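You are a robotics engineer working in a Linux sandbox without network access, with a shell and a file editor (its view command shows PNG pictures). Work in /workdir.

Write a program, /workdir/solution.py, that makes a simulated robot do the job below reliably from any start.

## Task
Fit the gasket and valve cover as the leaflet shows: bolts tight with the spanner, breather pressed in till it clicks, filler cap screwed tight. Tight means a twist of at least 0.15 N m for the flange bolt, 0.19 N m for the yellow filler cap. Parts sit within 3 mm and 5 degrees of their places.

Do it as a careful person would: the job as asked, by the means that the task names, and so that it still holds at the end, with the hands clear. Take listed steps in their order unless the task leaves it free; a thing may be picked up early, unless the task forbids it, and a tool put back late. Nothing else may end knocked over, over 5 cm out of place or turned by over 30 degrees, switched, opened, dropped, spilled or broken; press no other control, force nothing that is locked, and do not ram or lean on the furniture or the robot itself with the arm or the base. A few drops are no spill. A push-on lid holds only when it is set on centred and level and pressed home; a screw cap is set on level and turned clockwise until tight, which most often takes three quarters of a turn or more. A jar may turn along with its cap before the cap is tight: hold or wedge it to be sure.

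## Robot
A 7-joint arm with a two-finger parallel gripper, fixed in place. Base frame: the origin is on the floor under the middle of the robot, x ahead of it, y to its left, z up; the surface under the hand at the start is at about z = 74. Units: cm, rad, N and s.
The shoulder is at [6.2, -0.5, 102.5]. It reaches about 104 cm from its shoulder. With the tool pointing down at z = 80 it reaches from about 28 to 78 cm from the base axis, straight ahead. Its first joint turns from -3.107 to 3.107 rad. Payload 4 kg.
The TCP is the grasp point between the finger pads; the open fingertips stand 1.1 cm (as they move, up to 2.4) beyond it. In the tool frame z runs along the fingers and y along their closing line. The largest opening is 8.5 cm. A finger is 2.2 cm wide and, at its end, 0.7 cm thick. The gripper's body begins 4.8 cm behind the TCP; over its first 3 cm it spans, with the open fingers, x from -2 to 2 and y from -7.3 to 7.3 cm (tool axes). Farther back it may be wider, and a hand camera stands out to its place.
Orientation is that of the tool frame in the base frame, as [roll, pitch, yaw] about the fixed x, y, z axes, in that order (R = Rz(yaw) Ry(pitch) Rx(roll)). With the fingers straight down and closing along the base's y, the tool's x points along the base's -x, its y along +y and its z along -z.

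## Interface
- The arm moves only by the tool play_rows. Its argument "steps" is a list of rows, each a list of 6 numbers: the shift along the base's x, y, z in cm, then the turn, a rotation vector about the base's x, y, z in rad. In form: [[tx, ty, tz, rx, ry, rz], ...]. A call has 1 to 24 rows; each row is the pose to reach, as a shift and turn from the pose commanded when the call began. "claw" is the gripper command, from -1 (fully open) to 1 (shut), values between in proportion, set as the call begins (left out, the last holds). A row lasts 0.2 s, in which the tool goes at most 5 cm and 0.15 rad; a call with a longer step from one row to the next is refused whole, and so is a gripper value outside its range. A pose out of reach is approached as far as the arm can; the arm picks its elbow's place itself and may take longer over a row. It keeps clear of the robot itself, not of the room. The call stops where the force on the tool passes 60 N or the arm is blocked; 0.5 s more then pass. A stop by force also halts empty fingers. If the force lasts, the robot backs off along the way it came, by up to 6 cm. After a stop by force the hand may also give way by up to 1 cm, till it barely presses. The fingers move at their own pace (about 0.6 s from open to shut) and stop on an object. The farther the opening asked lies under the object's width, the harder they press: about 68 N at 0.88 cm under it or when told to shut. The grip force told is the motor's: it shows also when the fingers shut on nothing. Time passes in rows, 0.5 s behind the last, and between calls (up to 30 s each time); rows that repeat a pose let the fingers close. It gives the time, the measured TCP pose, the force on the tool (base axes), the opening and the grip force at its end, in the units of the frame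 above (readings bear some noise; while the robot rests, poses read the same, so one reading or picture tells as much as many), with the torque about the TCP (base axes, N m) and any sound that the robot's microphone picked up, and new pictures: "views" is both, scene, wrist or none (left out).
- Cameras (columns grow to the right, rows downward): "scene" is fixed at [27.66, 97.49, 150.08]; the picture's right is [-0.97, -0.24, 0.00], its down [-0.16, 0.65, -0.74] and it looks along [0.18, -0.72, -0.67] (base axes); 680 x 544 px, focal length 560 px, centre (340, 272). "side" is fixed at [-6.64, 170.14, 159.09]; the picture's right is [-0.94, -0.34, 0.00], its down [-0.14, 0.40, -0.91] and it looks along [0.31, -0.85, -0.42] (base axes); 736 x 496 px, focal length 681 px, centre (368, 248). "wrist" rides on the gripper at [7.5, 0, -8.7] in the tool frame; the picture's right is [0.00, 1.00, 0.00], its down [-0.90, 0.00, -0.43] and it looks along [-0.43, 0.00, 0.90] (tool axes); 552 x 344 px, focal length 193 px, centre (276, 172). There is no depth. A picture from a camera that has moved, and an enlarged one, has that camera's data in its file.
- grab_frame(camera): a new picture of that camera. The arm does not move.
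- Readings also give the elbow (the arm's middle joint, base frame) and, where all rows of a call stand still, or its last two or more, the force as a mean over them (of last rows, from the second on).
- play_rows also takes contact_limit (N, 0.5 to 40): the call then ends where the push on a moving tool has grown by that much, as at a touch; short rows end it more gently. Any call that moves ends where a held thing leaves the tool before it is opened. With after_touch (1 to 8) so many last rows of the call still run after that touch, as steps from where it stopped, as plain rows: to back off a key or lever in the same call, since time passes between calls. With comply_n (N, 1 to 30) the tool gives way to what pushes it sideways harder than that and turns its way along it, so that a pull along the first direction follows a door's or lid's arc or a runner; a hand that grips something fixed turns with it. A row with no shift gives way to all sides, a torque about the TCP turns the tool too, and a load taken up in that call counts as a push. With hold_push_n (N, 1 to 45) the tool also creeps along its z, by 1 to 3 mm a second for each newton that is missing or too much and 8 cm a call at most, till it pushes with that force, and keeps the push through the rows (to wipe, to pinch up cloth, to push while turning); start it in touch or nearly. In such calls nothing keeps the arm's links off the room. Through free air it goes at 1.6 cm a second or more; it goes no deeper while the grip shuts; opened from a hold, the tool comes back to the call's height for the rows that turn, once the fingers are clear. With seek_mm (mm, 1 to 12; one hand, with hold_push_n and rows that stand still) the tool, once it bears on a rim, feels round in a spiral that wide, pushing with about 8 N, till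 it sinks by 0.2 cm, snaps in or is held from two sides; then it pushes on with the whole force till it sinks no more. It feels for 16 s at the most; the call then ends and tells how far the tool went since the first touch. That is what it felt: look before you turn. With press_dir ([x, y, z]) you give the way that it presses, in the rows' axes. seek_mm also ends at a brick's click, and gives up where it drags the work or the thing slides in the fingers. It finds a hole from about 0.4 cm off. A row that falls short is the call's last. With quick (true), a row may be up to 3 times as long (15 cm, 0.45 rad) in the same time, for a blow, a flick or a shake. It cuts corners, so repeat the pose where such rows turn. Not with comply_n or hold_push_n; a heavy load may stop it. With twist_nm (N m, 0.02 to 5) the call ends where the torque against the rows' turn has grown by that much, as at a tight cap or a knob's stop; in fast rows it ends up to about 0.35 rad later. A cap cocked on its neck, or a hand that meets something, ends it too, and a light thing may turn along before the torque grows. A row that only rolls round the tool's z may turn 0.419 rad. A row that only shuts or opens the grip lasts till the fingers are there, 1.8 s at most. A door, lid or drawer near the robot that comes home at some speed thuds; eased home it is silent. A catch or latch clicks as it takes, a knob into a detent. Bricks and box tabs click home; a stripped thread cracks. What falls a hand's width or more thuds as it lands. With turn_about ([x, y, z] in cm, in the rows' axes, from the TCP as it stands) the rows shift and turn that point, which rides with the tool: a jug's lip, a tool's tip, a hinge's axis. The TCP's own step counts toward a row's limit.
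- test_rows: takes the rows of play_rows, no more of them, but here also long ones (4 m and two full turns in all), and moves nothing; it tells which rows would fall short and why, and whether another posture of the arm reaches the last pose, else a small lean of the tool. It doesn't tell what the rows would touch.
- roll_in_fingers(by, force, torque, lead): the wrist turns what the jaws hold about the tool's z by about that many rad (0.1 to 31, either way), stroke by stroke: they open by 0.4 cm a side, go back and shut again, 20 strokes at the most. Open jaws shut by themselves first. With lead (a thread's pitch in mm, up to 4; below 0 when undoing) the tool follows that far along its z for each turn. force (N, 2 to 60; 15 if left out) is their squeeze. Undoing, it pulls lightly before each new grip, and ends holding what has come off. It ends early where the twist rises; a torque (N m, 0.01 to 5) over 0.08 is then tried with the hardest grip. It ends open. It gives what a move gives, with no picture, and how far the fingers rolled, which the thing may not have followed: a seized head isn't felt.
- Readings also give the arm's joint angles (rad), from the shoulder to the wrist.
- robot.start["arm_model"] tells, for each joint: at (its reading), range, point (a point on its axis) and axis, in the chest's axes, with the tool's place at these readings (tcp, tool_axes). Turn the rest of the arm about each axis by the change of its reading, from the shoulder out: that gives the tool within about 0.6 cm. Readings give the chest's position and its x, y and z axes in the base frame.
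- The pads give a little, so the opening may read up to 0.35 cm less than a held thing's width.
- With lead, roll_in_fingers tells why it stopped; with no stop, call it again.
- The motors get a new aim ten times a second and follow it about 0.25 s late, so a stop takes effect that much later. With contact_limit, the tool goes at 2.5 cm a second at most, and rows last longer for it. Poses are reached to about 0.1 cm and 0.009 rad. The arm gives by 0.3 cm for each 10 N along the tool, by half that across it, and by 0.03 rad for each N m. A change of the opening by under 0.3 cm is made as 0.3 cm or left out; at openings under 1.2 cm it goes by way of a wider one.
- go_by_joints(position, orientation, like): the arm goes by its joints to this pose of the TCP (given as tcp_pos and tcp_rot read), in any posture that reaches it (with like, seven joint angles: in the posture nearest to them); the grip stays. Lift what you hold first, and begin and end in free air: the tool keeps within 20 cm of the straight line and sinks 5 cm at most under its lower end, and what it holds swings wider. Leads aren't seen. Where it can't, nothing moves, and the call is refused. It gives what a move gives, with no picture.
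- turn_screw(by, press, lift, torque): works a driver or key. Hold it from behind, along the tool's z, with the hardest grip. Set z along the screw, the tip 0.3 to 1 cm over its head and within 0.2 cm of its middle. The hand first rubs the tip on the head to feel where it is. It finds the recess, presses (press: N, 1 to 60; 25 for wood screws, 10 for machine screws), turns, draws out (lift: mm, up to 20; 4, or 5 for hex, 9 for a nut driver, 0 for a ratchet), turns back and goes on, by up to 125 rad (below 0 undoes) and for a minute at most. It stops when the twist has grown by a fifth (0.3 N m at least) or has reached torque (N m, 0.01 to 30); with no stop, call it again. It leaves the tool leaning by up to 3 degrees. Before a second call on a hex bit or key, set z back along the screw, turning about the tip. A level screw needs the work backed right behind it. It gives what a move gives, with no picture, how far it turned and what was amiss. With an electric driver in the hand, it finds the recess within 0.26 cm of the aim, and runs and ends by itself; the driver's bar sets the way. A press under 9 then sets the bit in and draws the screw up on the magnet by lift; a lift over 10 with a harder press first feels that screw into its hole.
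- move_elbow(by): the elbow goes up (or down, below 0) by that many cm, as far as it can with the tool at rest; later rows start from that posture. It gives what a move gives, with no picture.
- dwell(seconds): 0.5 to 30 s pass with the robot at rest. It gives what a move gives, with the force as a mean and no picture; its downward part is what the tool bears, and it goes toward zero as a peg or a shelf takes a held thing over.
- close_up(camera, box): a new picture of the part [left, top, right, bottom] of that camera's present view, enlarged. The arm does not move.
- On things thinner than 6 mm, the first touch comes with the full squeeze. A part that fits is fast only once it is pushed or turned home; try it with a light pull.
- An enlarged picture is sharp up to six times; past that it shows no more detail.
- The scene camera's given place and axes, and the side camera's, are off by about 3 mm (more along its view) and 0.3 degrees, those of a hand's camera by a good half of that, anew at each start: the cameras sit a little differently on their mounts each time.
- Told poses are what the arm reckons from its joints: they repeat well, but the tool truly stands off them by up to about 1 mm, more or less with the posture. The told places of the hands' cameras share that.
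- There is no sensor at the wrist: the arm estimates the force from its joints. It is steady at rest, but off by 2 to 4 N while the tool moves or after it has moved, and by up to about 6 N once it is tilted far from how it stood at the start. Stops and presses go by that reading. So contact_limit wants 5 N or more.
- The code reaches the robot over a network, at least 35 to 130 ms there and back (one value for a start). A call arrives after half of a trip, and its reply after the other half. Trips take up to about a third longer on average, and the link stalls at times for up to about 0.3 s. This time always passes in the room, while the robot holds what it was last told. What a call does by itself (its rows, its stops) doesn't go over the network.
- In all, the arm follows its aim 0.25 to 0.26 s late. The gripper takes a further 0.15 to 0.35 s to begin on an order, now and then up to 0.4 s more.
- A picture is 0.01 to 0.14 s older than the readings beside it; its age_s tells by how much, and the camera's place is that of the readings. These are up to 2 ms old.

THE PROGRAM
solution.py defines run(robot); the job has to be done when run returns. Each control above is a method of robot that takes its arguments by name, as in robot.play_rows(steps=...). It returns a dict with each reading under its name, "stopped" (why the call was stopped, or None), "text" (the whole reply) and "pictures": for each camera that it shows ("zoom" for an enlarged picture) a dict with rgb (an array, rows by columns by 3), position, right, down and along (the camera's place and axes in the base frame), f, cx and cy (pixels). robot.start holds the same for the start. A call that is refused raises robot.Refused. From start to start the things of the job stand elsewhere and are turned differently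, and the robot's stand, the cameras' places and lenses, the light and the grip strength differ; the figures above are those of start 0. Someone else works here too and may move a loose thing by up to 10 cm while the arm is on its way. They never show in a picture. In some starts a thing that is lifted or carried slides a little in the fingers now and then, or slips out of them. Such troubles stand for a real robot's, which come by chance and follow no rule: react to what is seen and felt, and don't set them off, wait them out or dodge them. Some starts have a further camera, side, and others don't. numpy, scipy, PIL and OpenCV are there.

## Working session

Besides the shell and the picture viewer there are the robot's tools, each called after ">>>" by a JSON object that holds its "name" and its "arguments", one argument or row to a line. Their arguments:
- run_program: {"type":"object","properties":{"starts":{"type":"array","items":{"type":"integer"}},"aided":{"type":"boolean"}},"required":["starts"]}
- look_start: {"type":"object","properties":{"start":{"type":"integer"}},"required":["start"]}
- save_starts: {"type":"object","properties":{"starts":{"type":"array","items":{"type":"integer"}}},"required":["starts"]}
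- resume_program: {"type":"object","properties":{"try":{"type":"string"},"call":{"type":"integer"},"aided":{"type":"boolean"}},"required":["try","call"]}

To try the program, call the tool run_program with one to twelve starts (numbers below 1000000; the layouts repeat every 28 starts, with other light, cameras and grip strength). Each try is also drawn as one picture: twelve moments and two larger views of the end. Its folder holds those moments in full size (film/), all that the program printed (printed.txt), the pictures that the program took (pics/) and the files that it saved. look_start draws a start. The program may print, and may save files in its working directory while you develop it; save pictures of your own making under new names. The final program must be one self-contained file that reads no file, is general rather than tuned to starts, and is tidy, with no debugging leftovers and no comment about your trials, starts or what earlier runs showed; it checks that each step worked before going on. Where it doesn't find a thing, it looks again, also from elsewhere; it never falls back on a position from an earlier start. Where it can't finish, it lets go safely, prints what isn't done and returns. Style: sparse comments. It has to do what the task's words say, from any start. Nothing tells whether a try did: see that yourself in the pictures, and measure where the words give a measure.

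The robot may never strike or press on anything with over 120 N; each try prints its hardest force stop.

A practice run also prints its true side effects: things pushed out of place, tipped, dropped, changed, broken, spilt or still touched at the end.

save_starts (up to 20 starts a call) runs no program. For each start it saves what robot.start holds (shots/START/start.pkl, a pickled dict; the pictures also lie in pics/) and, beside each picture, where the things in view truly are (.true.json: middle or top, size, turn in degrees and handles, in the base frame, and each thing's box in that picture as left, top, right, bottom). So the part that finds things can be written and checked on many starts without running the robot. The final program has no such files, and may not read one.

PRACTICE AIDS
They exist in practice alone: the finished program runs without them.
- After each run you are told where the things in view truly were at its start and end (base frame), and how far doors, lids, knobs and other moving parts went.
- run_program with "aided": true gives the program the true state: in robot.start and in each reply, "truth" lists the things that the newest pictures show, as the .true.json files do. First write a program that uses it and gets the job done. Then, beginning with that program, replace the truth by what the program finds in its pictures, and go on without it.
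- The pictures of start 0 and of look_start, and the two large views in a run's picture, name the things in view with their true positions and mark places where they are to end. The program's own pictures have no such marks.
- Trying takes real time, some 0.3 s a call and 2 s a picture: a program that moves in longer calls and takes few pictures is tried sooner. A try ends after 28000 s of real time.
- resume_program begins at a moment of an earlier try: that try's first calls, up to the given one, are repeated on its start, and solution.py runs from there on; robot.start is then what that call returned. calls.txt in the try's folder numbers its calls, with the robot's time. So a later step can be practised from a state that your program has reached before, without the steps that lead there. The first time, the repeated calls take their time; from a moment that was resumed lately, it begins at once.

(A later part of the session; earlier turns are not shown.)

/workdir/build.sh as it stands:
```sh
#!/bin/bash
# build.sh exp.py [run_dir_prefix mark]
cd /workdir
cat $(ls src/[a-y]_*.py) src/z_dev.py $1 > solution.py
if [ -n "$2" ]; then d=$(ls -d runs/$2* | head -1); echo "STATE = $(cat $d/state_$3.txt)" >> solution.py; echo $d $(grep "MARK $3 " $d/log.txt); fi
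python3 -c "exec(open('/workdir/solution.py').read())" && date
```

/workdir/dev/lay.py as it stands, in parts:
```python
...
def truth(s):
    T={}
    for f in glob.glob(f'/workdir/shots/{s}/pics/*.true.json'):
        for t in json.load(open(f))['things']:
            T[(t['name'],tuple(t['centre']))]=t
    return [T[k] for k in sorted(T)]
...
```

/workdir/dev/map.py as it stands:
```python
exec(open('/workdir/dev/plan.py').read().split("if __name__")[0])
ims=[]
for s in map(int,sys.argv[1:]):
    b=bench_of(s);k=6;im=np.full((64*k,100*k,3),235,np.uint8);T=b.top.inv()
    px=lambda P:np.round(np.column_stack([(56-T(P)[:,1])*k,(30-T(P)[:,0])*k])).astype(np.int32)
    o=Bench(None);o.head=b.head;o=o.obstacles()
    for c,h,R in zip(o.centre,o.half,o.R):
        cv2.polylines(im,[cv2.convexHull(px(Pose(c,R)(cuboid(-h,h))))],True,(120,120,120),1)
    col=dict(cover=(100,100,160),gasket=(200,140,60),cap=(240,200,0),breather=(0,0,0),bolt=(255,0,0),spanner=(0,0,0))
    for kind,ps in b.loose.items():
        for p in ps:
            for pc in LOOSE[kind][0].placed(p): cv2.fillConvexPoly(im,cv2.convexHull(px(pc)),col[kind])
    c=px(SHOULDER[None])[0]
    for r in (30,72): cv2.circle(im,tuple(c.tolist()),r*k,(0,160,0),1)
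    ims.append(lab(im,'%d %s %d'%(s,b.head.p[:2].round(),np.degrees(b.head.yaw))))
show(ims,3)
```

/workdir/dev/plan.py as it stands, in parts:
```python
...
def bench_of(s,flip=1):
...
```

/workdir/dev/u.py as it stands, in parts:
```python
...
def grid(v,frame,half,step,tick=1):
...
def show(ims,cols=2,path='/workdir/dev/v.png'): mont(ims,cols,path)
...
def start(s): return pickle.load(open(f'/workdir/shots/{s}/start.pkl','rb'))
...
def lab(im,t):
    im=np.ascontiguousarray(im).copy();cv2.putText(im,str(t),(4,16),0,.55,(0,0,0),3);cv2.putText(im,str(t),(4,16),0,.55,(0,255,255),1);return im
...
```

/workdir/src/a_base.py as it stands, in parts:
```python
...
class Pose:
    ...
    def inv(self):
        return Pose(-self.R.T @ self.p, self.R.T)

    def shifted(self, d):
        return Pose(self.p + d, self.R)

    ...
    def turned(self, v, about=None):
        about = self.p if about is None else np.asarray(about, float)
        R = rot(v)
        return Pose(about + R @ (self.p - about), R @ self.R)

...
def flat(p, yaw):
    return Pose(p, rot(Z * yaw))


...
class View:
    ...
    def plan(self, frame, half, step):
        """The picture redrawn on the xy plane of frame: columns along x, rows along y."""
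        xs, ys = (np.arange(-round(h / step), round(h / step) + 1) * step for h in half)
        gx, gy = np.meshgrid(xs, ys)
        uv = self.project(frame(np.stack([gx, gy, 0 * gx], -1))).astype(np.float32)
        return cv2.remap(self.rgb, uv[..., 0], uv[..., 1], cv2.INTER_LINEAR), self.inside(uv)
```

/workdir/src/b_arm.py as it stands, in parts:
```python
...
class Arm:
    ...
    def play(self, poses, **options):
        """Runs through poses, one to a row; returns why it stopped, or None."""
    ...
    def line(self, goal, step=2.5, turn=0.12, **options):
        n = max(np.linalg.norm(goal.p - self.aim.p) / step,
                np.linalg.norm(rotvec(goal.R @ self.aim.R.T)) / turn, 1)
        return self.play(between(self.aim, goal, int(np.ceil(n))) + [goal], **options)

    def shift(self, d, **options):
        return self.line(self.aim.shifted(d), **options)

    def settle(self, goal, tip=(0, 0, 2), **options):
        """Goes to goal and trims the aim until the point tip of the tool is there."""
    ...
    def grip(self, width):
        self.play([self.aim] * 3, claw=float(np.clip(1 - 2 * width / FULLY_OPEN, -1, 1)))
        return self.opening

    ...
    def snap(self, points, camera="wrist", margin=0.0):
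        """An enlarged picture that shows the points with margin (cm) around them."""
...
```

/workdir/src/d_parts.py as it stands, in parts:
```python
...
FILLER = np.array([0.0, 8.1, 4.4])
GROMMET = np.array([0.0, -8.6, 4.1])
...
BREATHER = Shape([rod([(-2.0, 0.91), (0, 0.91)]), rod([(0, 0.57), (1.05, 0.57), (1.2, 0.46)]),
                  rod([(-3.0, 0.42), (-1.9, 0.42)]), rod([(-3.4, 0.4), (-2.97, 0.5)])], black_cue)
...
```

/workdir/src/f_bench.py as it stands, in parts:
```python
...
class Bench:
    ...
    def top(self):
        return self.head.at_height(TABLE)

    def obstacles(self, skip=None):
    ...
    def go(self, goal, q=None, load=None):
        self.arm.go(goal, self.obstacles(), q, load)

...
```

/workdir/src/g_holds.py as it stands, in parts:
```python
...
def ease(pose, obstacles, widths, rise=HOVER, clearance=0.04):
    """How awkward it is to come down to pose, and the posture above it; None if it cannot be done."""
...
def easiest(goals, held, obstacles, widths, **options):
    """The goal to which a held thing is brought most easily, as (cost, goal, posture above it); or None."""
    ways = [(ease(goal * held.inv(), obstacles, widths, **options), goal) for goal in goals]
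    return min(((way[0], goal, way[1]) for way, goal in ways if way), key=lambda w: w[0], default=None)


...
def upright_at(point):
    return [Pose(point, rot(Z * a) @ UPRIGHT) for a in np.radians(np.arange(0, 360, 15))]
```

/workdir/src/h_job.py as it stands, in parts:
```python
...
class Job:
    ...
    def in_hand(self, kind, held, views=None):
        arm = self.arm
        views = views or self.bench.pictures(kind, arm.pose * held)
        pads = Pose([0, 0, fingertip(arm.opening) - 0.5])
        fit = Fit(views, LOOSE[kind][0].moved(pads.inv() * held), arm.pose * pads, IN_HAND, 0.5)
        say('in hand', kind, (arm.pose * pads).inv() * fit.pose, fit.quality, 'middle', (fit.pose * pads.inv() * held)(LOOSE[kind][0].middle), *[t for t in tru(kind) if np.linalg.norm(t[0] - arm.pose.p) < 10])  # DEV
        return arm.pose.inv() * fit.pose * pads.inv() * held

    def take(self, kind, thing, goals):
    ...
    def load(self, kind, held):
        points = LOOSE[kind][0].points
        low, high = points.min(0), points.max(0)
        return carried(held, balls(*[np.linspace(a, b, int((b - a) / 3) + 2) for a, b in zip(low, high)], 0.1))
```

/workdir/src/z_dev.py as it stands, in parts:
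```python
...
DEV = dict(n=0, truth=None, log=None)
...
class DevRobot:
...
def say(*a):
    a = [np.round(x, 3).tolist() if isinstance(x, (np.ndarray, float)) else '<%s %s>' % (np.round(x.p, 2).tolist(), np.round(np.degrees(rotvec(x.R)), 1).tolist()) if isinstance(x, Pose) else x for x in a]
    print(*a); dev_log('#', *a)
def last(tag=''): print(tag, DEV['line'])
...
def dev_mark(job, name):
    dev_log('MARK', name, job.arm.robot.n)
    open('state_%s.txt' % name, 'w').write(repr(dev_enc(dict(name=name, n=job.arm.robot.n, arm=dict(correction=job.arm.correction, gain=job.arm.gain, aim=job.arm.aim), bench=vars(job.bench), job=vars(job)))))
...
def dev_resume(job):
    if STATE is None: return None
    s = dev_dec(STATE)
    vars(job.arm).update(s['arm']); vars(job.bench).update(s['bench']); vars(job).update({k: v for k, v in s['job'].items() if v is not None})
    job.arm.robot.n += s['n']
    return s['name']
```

View /workdir/dev/v.png

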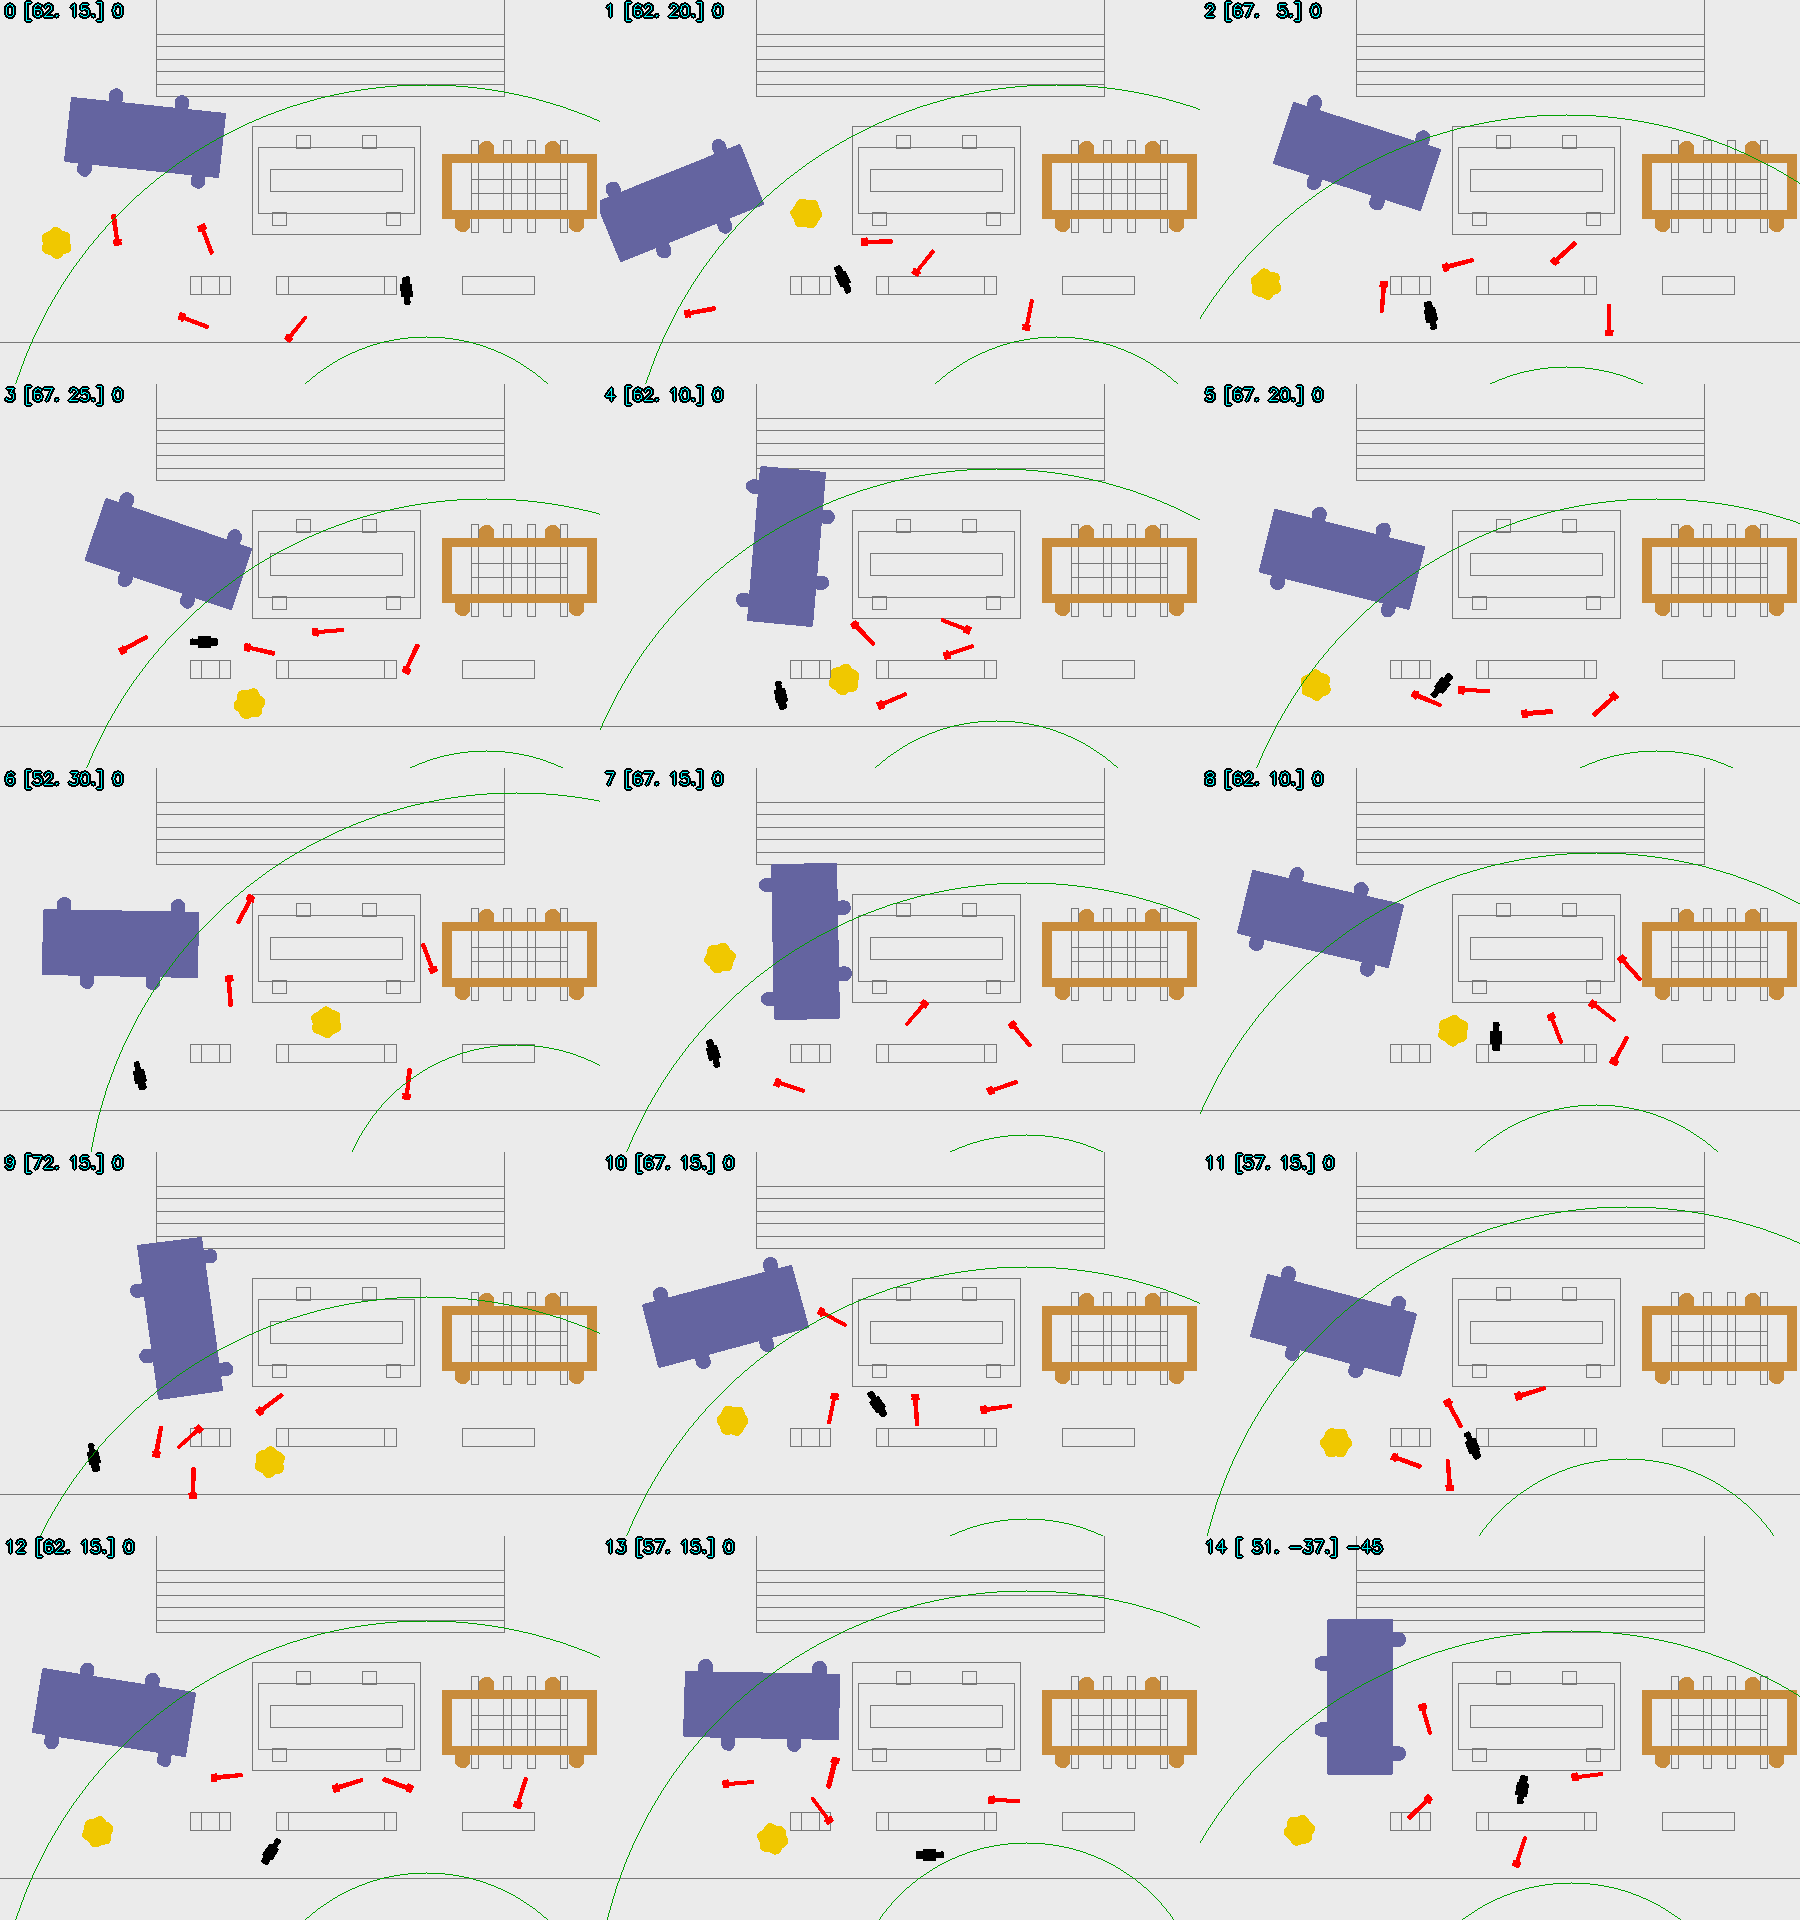

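```bash
cd /workdir && python3 dev/map.py 15 16 17 18 19 20 21 22 23 24 25 26 27 && cp dev/v.png dev/v2.png && cat > /tmp/a.py <<'E'
exec(open('/workdir/dev/plan.py').read().split("if __name__")[0])
ims=[]
for s in (9,13,14,37,8,6):
    b=bench_of(s%28);st=start(s)
    for t in truth(s):
        if 'bolt' in t['name']: print(s,b.top.inv()(t['centre']).round(1),t['yaw'],t['tilt'])
    for cam in ('scene','wrist'):
        v=View(st['pictures'][cam])
        ims.append(lab(grid(v,b.top*Pose([-15,14,1],np.array([[0,-1,0],[-1,0,0],[0,0,-1.]])),(18,10),.06,5),s))
show(ims,3)
E
python3 /tmp/a.py
```

```text
9 [-25.1  23.9   0.4] -91.0 82
9 [-18.2  29.7   0.5] -100.0 85
9 [-17.5  24.5   0.7] 43.0 90
9 [-11.9  11.1   0.5] -144.0 85
13 [-15.6  19.2   0.7] -53.0 90
13 [-14.  -11.3   0.5] 177.0 85
13 [-11.1  33.    0.5] -176.0 85
13 [-9.4 17.4  0.5] 76.0 85
14 [-22.6   2.7   0.5] -154.0 85
14 [-9.8 -8.5  0.9] 142.0 98
14 [-15.2  19.5   0.7] -1.0 79
14 [-0.4 18.4  0.5] 61.0 85
37 [-25.1  23.9   0.4] -91.0 82
37 [-18.2  29.7   0.5] -100.0 85
37 [-17.5  24.5   0.7] 43.0 90
37 [-11.9  11.1   0.5] -144.0 85
8 [-17.  -13.9   0.5] -117.0 85
8 [-13.3  -3.2   0.5] 111.0 85
8 [-10.5 -11.    0.5] 143.0 85
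8 [ -3.3 -15.6   0.5] 132.0 85
6 [-22.6 -11.9   0.5] -96.0 85
6 [-7.1 17.8  0.5] 93.0 85
6 [ -1.6 -15.3   0.5] -68.0 85
6 [ 6.5 15.3  0.9] 62.0 96
```

View /workdir/dev/v.png

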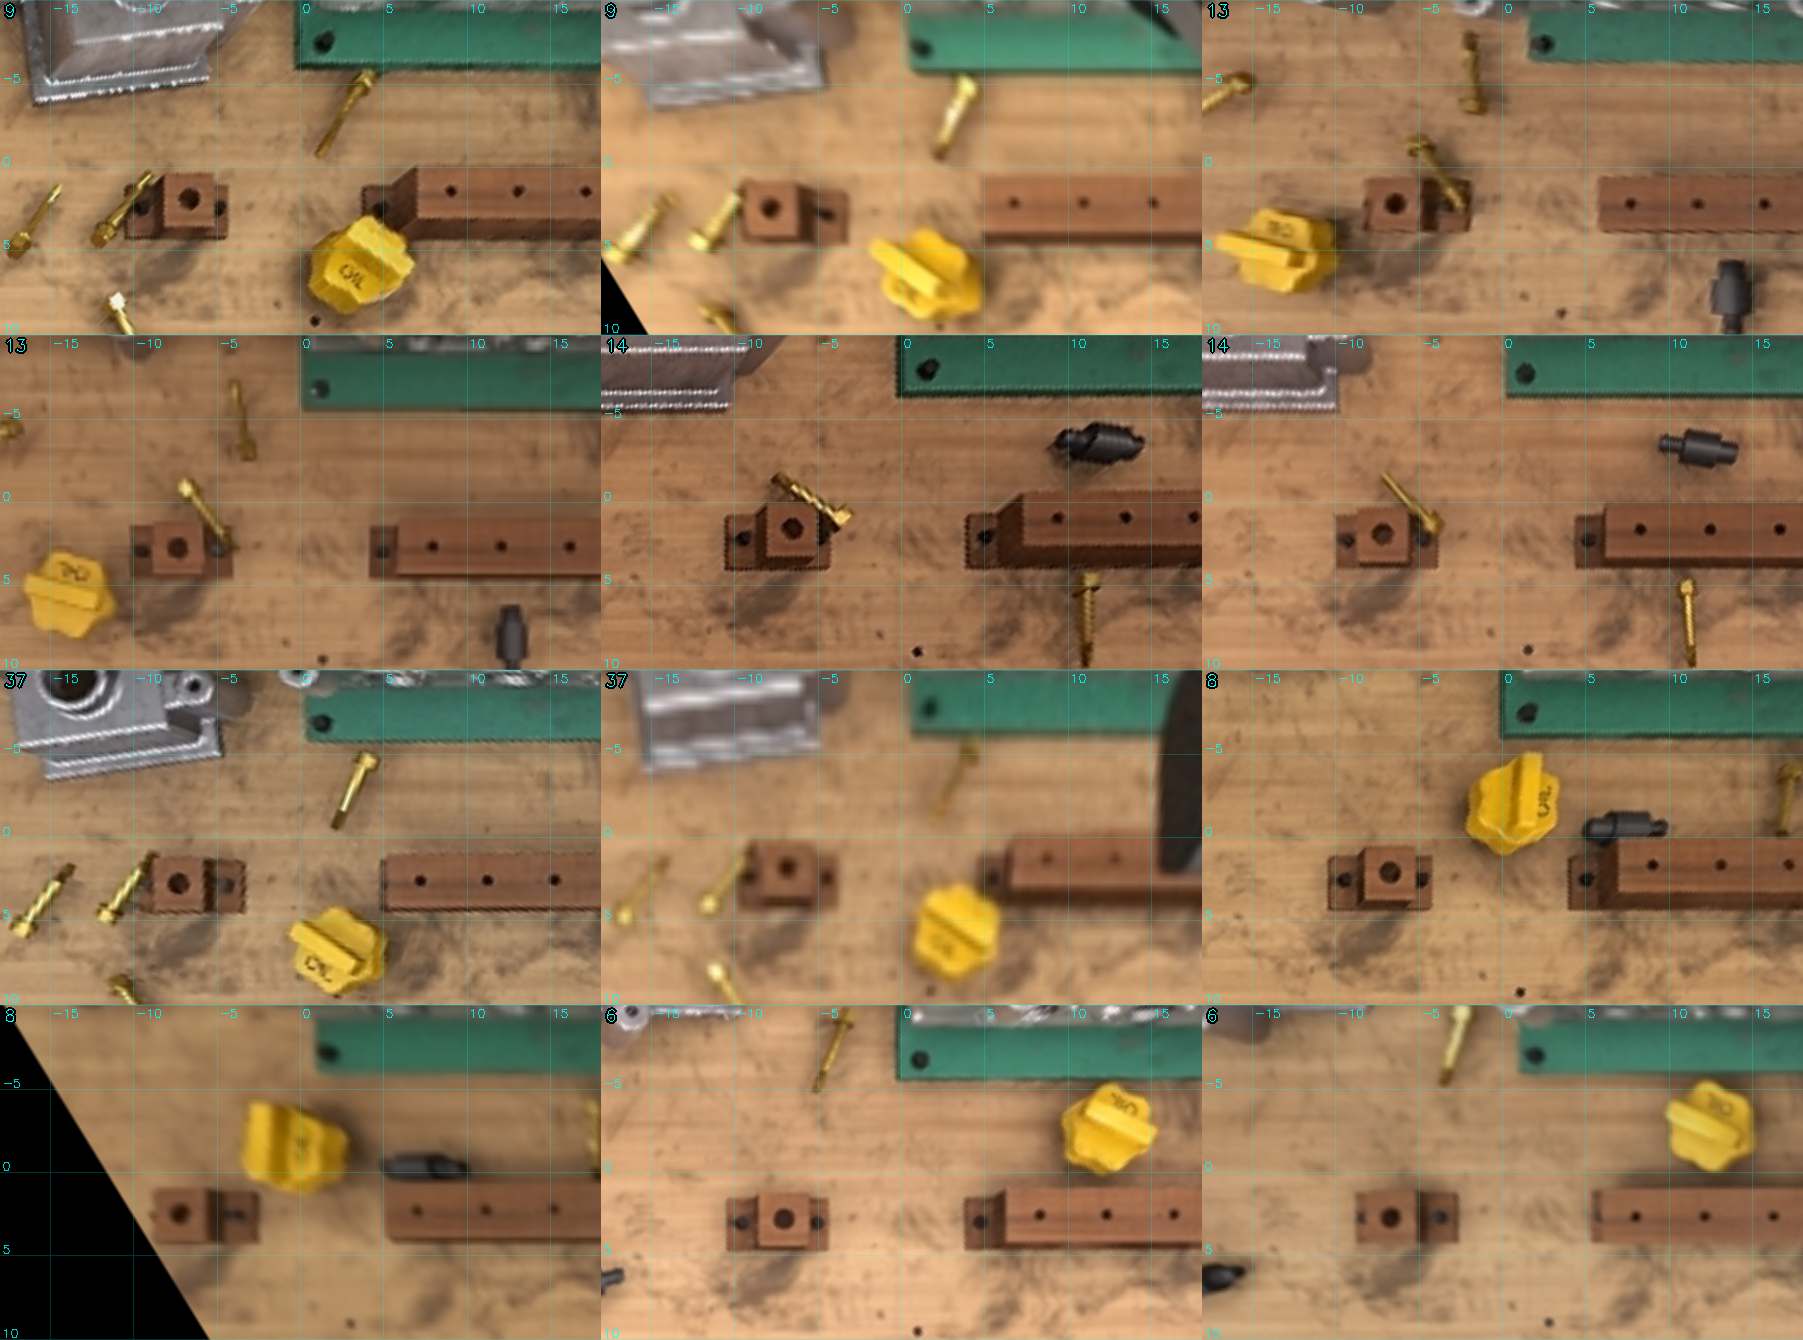

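View /workdir/dev/v2.png

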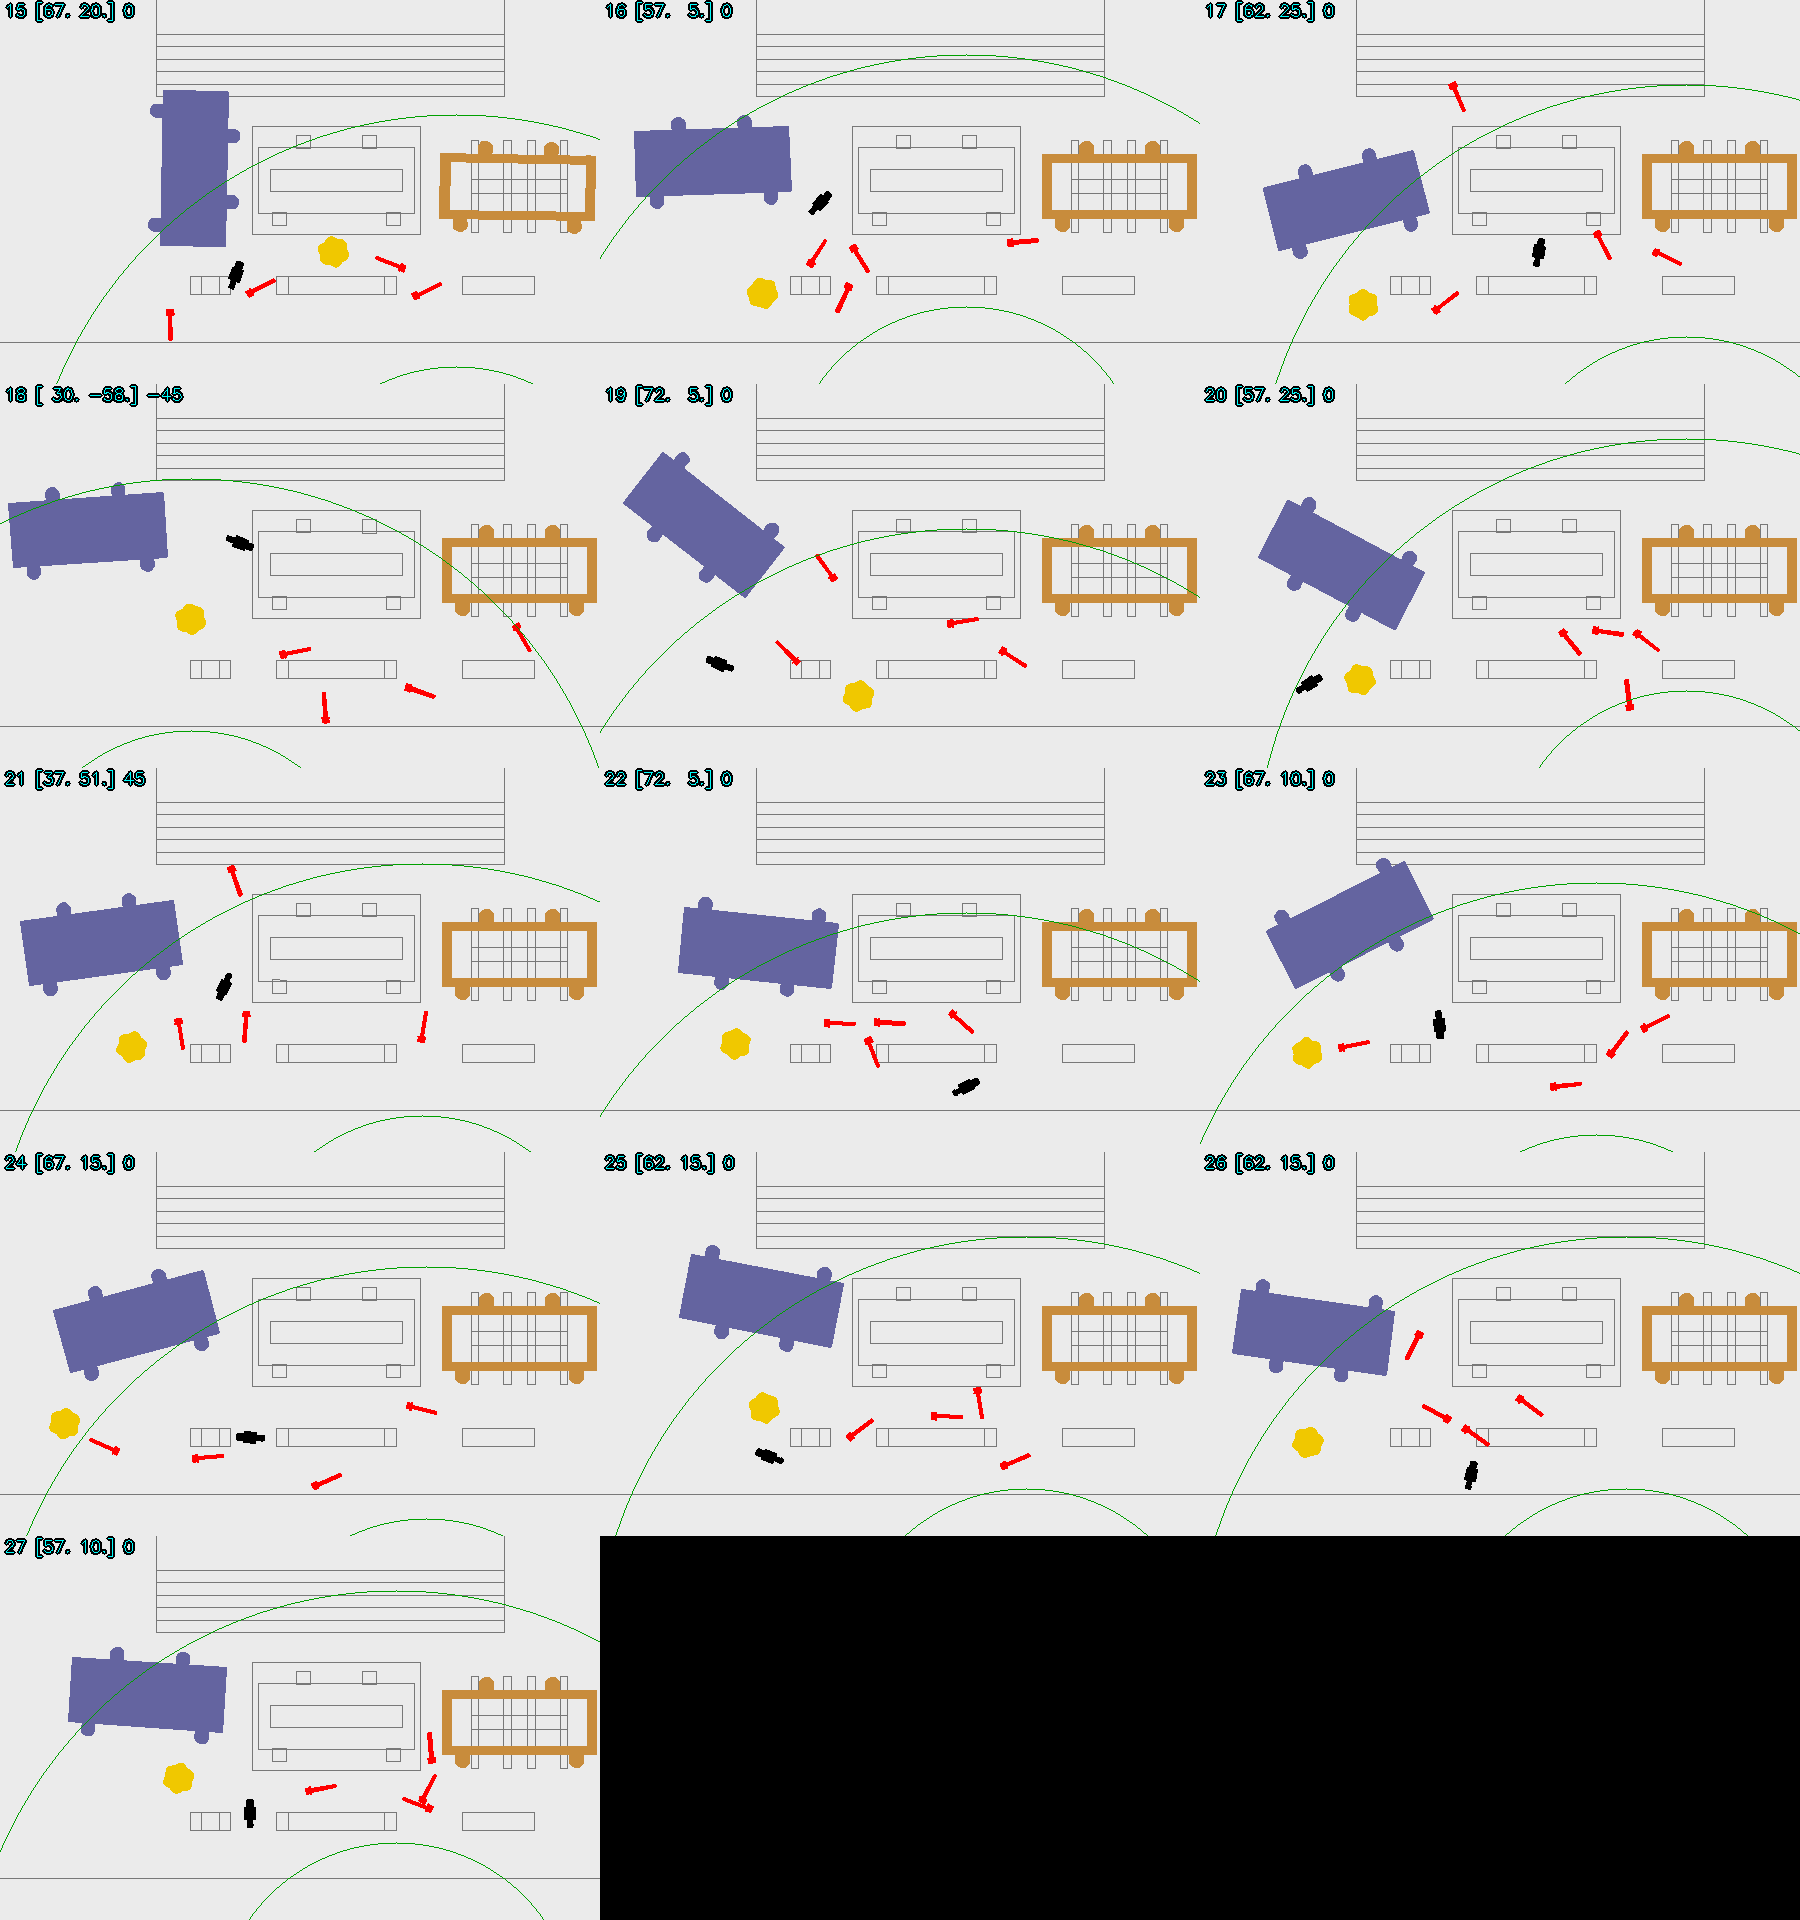

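```bash
cd /workdir && cat > exp/e10.py <<'E'

def run(robot):
    robot = DevRobot(robot)
    j = Job(robot); arm, b = j.arm, j.bench
    at = dev_resume(j); arm.aim = arm.pose
    scene = lambda p, m=4: arm.snap(p, 'scene', m)
    T = lambda n: [(t['centre'], t['yaw'], t['tilt'], t['foot_top_z']) for t in DEV['truth'] if n in t['name']]
    mouth = b.cover(GROMMET)
    goals = upright_at(mouth)
    hold, held = j.take('breather', b.loose['breather'][0], goals)
    cost, goal, q = easiest(goals, held, b.obstacles(), (1.9, 3.3))
    b.go((goal * held.inv()).shifted(4 * Z), q, load=j.load('breather', held))
    arm.line((goal * held.inv()).shifted(2.5 * Z))
    held = j.in_hand('breather', held, [arm.snap(np.vstack([(arm.pose * held)(BREATHER.points), mouth]), margin=1)])
    scene(mouth); say(mouth, T('breather'))
    tip = held([1.2, 0, 0])
    arm.settle((goal * held.inv()).shifted(1.6 * Z), tip); last()
    for limit in (6, 12, 15, 20):
        arm.shift(-2 * Z, step=.1, contact_limit=limit); last()
        arm.snap(mouth, margin=2); say((arm.pose * held).p, T('breather'))
        if 'click' in DEV['line']: break
    arm.shift(0.6 * Z, step=.05, contact_limit=6); last()
    arm.grip(3.5)
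    arm.shift(-4 * arm.pose.R[:, 2] + Z)
    arm.snap(mouth, margin=3); scene(mouth); say(T('breather'))
    dev_mark(j, 'cap')
    mouth = b.cover(FILLER)
    goals = [flat(mouth, a) for a in np.arange(12) * np.pi / 6]
    hold, held = j.take('cap', b.loose['cap'][0], goals)
    ways = [(ease(g * held.inv(), b.obstacles(), (1.2, 3)), g) for g in goals]
    (c, q), goal = max([w for w in ways if w[0]], key=lambda w: w[0][1][6])
    b.go((goal * held.inv()).shifted(4 * Z), q, load=j.load('cap', held))
    held = j.in_hand('cap', held)
    arm.settle((goal * held.inv()).shifted(.5 * Z), held.p); last()
    scene(mouth)
    arm.shift(-2 * Z, step=.1, contact_limit=6); last()
    scene(mouth); say((arm.pose * held).p, T('cap'))
    dev_mark(j, 'turn')
    for k in range(10):
        stop = arm.play([arm.aim.turned(-Z * .1 * i, mouth) for i in (1, 2, 3, 4, 5, 5)], hold_push_n=6, twist_nm=.5); last()
        scene(mouth); say(arm.q[6], T('cap'))
        if stop: break
    dev_mark(j, 'end')
E
./build.sh exp/e10.py 011 bolt
```

```text
runs/011_start16 MARK bolt 73
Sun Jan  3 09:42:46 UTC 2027
```

>>> {"name": "resume_program", "arguments": {
  "try": "011_start16",
  "call": 73,
  "aided": true
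}}

```text
start 16: the program ran to its end; ended at 250 s after 74 calls; force stops 0; side effects: vc oil cap is still touched; picture: runs/017_start16/film.png
truly, at the start (base frame, cm): cork gasket middle [56.0, -25.5, 75.5], turned -90.0 degrees; small valve cover middle [60.2, 42.3, 76.7], turned -88.0 degrees; flange bolt middle [44.9, 24.8, 74.5], turned -122.0 degrees; flange bolt middle [37.4, 20.5, 74.5], turned 66.0 degrees; flange bolt middle [43.9, 17.7, 74.5], turned 121.0 degrees; flange bolt middle [46.8, -9.4, 74.5], turned -175.0 degrees; breather valve middle [53.2, 24.4, 74.9], turned -135.0 degrees; yellow filler cap middle [38.2, 34.0, 75.7], turned -163.0 degrees; combination spanner middle [39.5, -22.0, 75.8], turned -90.0 degrees
truly, at the end (base frame, cm): cork gasket middle [57.0, 5.0, 82.0], turned -90.0 degrees; small valve cover middle [57.1, 4.9, 84.8], turned -90.0 degrees; flange bolt middle [44.9, 24.8, 74.5], turned -122.0 degrees; flange bolt middle [37.4, 20.5, 74.5], turned 66.0 degrees; flange bolt middle [43.9, 17.7, 74.5], turned 121.0 degrees; flange bolt middle [46.8, -9.4, 74.5], turned -175.0 degrees; breather valve middle [57.2, -3.5, 87.9], turned -105.0 degrees; yellow filler cap middle [57.1, 13.1, 88.1], turned 74.0 degrees; leaflet middle [86.9, 14.1, 87.3], turned -95.0 degrees; combination spanner middle [39.5, -22.0, 75.8], turned -90.0 degrees
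 [57.104, 13.039, 92.207] ([57.0, 13.1, 92.2], 0.0, 3)
 124 228.1 play {} [56.92, 12.98, 91.87] [-3.133, 0.08, -3.138] F [0.8, 0.1, 1.1] T [-0.23, 0.09, -0.04] o 1.22 67.0  
 126 231.4 play {'contact_limit': 6} [56.94, 13.07, 91.19] [-3.133, 0.078, -3.138] F [1.0, -0.6, 0.0] T [0.17, -0.03, 0.07] o 1.22 67.3 stopped in row 13: the force on the tool changed by as much as was asked 
[57.132, 13.057, 86.38] [([57.0, 13.1, 88.0], 0.0, 3, [86.2, 89.9])]
 128 233.2 play {'hold_push_n': 6, 'twist_nm': 0.5} [56.97, 13.13, 91.18] [-3.138, 0.073, 2.644] F [-2.1, -0.7, 5.0] T [0.31, 0.23, 0.03] o 1.22 66.7  
2.224 [([57.0, 13.1, 88.0], -28.0, 3, [86.2, 89.9])]
 130 235.1 play {'hold_push_n': 6, 'twist_nm': 0.5} [57.03, 13.23, 91.19] [-3.136, 0.075, 2.148] F [-2.0, 1.3, 4.3] T [0.01, 0.2, 0.08] o 1.22 66.4  
1.777 [([57.0, 13.1, 88.0], -57.0, 3, [86.2, 89.9])]
 132 237.0 play {'hold_push_n': 6, 'twist_nm': 0.5} [57.14, 13.3, 91.19] [-3.133, 0.073, 1.646] F [-2.8, 1.3, 5.5] T [0.24, 0.09, -0.07] o 1.22 66.9  
1.342 [([57.1, 13.2, 88.0], -86.0, 3, [86.2, 89.9])]
 134 238.9 play {'hold_push_n': 6, 'twist_nm': 0.5} [57.25, 13.24, 91.16] [-3.127, 0.073, 1.147] F [-4.3, 1.7, 5.0] T [0.14, 0.25, 0.09] o 1.22 66.1  
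0.925 [([57.1, 13.2, 88.0], -114.0, 3, [86.2, 89.9])]
 136 240.8 play {'hold_push_n': 6, 'twist_nm': 0.5} [57.36, 13.18, 91.2] [-3.122, 0.08, 0.649] F [-5.1, 3.6, 6.6] T [-0.27, -0.03, -0.05] o 1.22 66.8  
0.511 [([57.1, 13.1, 88.0], -143.0, 4, [86.2, 89.9])]
 138 242.7 play {'hold_push_n': 6, 'twist_nm': 0.5} [57.38, 13.05, 91.21] [-3.124, 0.082, 0.15] F [-5.2, 2.8, 6.5] T [-0.02, 0.04, 0.0] o 1.22 66.6  
0.099 [([57.1, 13.1, 88.0], -171.0, 4, [86.2, 89.9])]
 140 244.6 play {'hold_push_n': 6, 'twist_nm': 0.5} [57.4, 13.0, 91.21] [-3.131, 0.087, -0.353] F [-6.8, 4.0, 6.5] T [-0.09, 0.27, 0.0] o 1.22 66.2  
-0.318 [([57.1, 13.1, 88.1], 160.0, 4, [86.2, 90.0])]
 142 246.4 play {'hold_push_n': 6, 'twist_nm': 0.5} [57.37, 12.88, 91.2] [-3.14, 0.091, -0.855] F [-7.5, 6.7, 6.8] T [-0.44, 0.08, -0.03] o 1.22 66.9  
-0.738 [([57.1, 13.1, 88.1], 131.0, 4, [86.1, 90.0])]
 144 248.3 play {'hold_push_n': 6, 'twist_nm': 0.5} [57.26, 12.85, 91.2] [-3.14, 0.087, -1.349] F [-5.5, 4.5, 8.0] T [-0.07, 0.47, -0.03] o 1.22 66.7  
-1.159 [([57.1, 13.1, 88.1], 103.0, 4, [86.1, 90.0])]
 146 250.2 play {'hold_push_n': 6, 'twist_nm': 0.5} [57.18, 12.84, 91.23] [3.14, 0.087, -1.85] F [-4.7, 5.5, 5.2] T [-0.08, 0.49, -0.05] o 1.22 67.3  
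-1.592 [([57.1, 13.1, 88.1], 74.0, 4, [86.2, 90.0])]
```

```bash
cd /workdir && head -24 runs/017_start16/printed.txt | cut -c1-330; python3 dev/pv.py 17_16 1-18 -c 3 -k 1
```

```text
take breather <[52.5, 23.61, 74.98] [0.1, 0.1, -135.2]> 0.846 0.04 3.2
again <[0.0, -0.0, 0.12] [0.0, 0.1, -0.1]> 0.616
None
 85 160.0 play {'claw': 1.0} [53.7, 24.82, 76.85] [-3.142, 0.246, 0.782] F [3.2, 0.8, -0.2] T [-0.15, 0.29, -0.19] o 1.86 66.8  ['mean force: [3.12, 0.81, -0.43]']
in hand breather <[0.14, -0.04, -0.14] [0.1, 0.5, 0.5]> 0.779 middle [53.416, 24.519, 79.221] ([53.2, 24.4, 79.0], -14.0, 90)
in hand breather <[0.15, -0.0, -0.15] [-0.1, 1.1, -0.1]> 0.575 middle [57.095, -3.835, 89.984] ([57.2, -3.5, 89.6], -105.0, 0)
[57.102, -3.738, 86.2] [([57.2, -3.5, 89.6], -105.0, 0, [87.3, 92.0])]
 94 175.7 play {} [56.69, -5.16, 89.22] [3.119, -1.297, 1.33] F [0.3, 1.9, -3.6] T [0.43, 0.26, 0.19] o 1.86 66.5  
 95 177.7 play {'contact_limit': 6} [56.69, -5.2, 89.01] [3.119, -1.295, 1.33] F [1.6, 0.1, -3.0] T [0.38, 0.37, 0.42] o 1.86 67.0 stopped in row 7: the force on the tool changed by as much as was asked 
[57.044, -3.728, 87.612] [([57.2, -3.4, 88.3], -105.0, 2, [86.0, 90.7])]
 97 180.7 play {'contact_limit': 12} [56.6, -5.29, 88.49] [3.128, -1.302, 1.327] F [-0.7, 0.0, -0.8] T [0.16, 0.45, 0.44] o 1.86 66.7 stopped in row 11: the force on the tool changed by as much as was asked 
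[56.945, -3.806, 87.103] [([57.1, -3.5, 87.8], -105.0, 1, [85.5, 90.2])]
 99 183.6 play {'contact_limit': 15} [56.62, -5.26, 88.41] [3.112, -1.298, 1.34] F [-0.6, 0.6, -1.4] T [0.28, 0.33, 0.47] o 1.86 66.4 stopped in row 11: the force on the tool changed by as much as was asked 
[56.973, -3.783, 87.016] [([57.1, -3.5, 87.8], -105.0, 1, [85.4, 90.1])]
 101 187.0 play {'contact_limit': 20} [56.65, -5.3, 88.34] [3.114, -1.304, 1.347] F [-0.8, 1.8, 0.4] T [-0.05, 0.43, 0.4] o 1.86 66.4 stopped in row 14: the force on the tool changed by as much as was asked 
[56.991, -3.812, 86.956] [([57.1, -3.5, 87.7], -104.0, 1, [85.4, 90.0])]
 103 190.3 play {'contact_limit': 6} [56.75, -5.24, 88.77] [3.117, -1.291, 1.337] F [1.5, 1.4, -6.6] T [0.11, 0.27, 0.39] o 1.86 66.9  
[([57.1, -3.5, 87.9], -105.0, 2, [85.6, 90.3])]
take cap <[38.27, 34.06, 74.15] [-0.0, -0.0, -162.6]> 1.0 0 3.0
again <[-0.01, 0.01, -0.02] [0.1, 0.0, 0.1]> 0.924
None
 116 212.2 play {'claw': 1.0} [38.27, 34.02, 78.85] [3.14, -0.002, 0.305] F [1.8, 0.6, -0.6] T [-0.07, 0.14, 0.11] o 1.22 66.6  ['mean force: [1.82, 0.52, -0.67]']
in hand cap <[-0.07, -0.03, 0.1] [0.5, 3.5, 0.2]> 0.937 middle [38.285, 34.076, 79.742] ([38.2, 34.0, 79.7], -163.0, 0)
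in hand cap <[0.02, 0.04, 0.03] [-0.9, 1.2, 0.0]> 0.991 middle [57.104, 13.039, 92.207] ([57.0, 13.1, 92.2], 0.0, 3)
```

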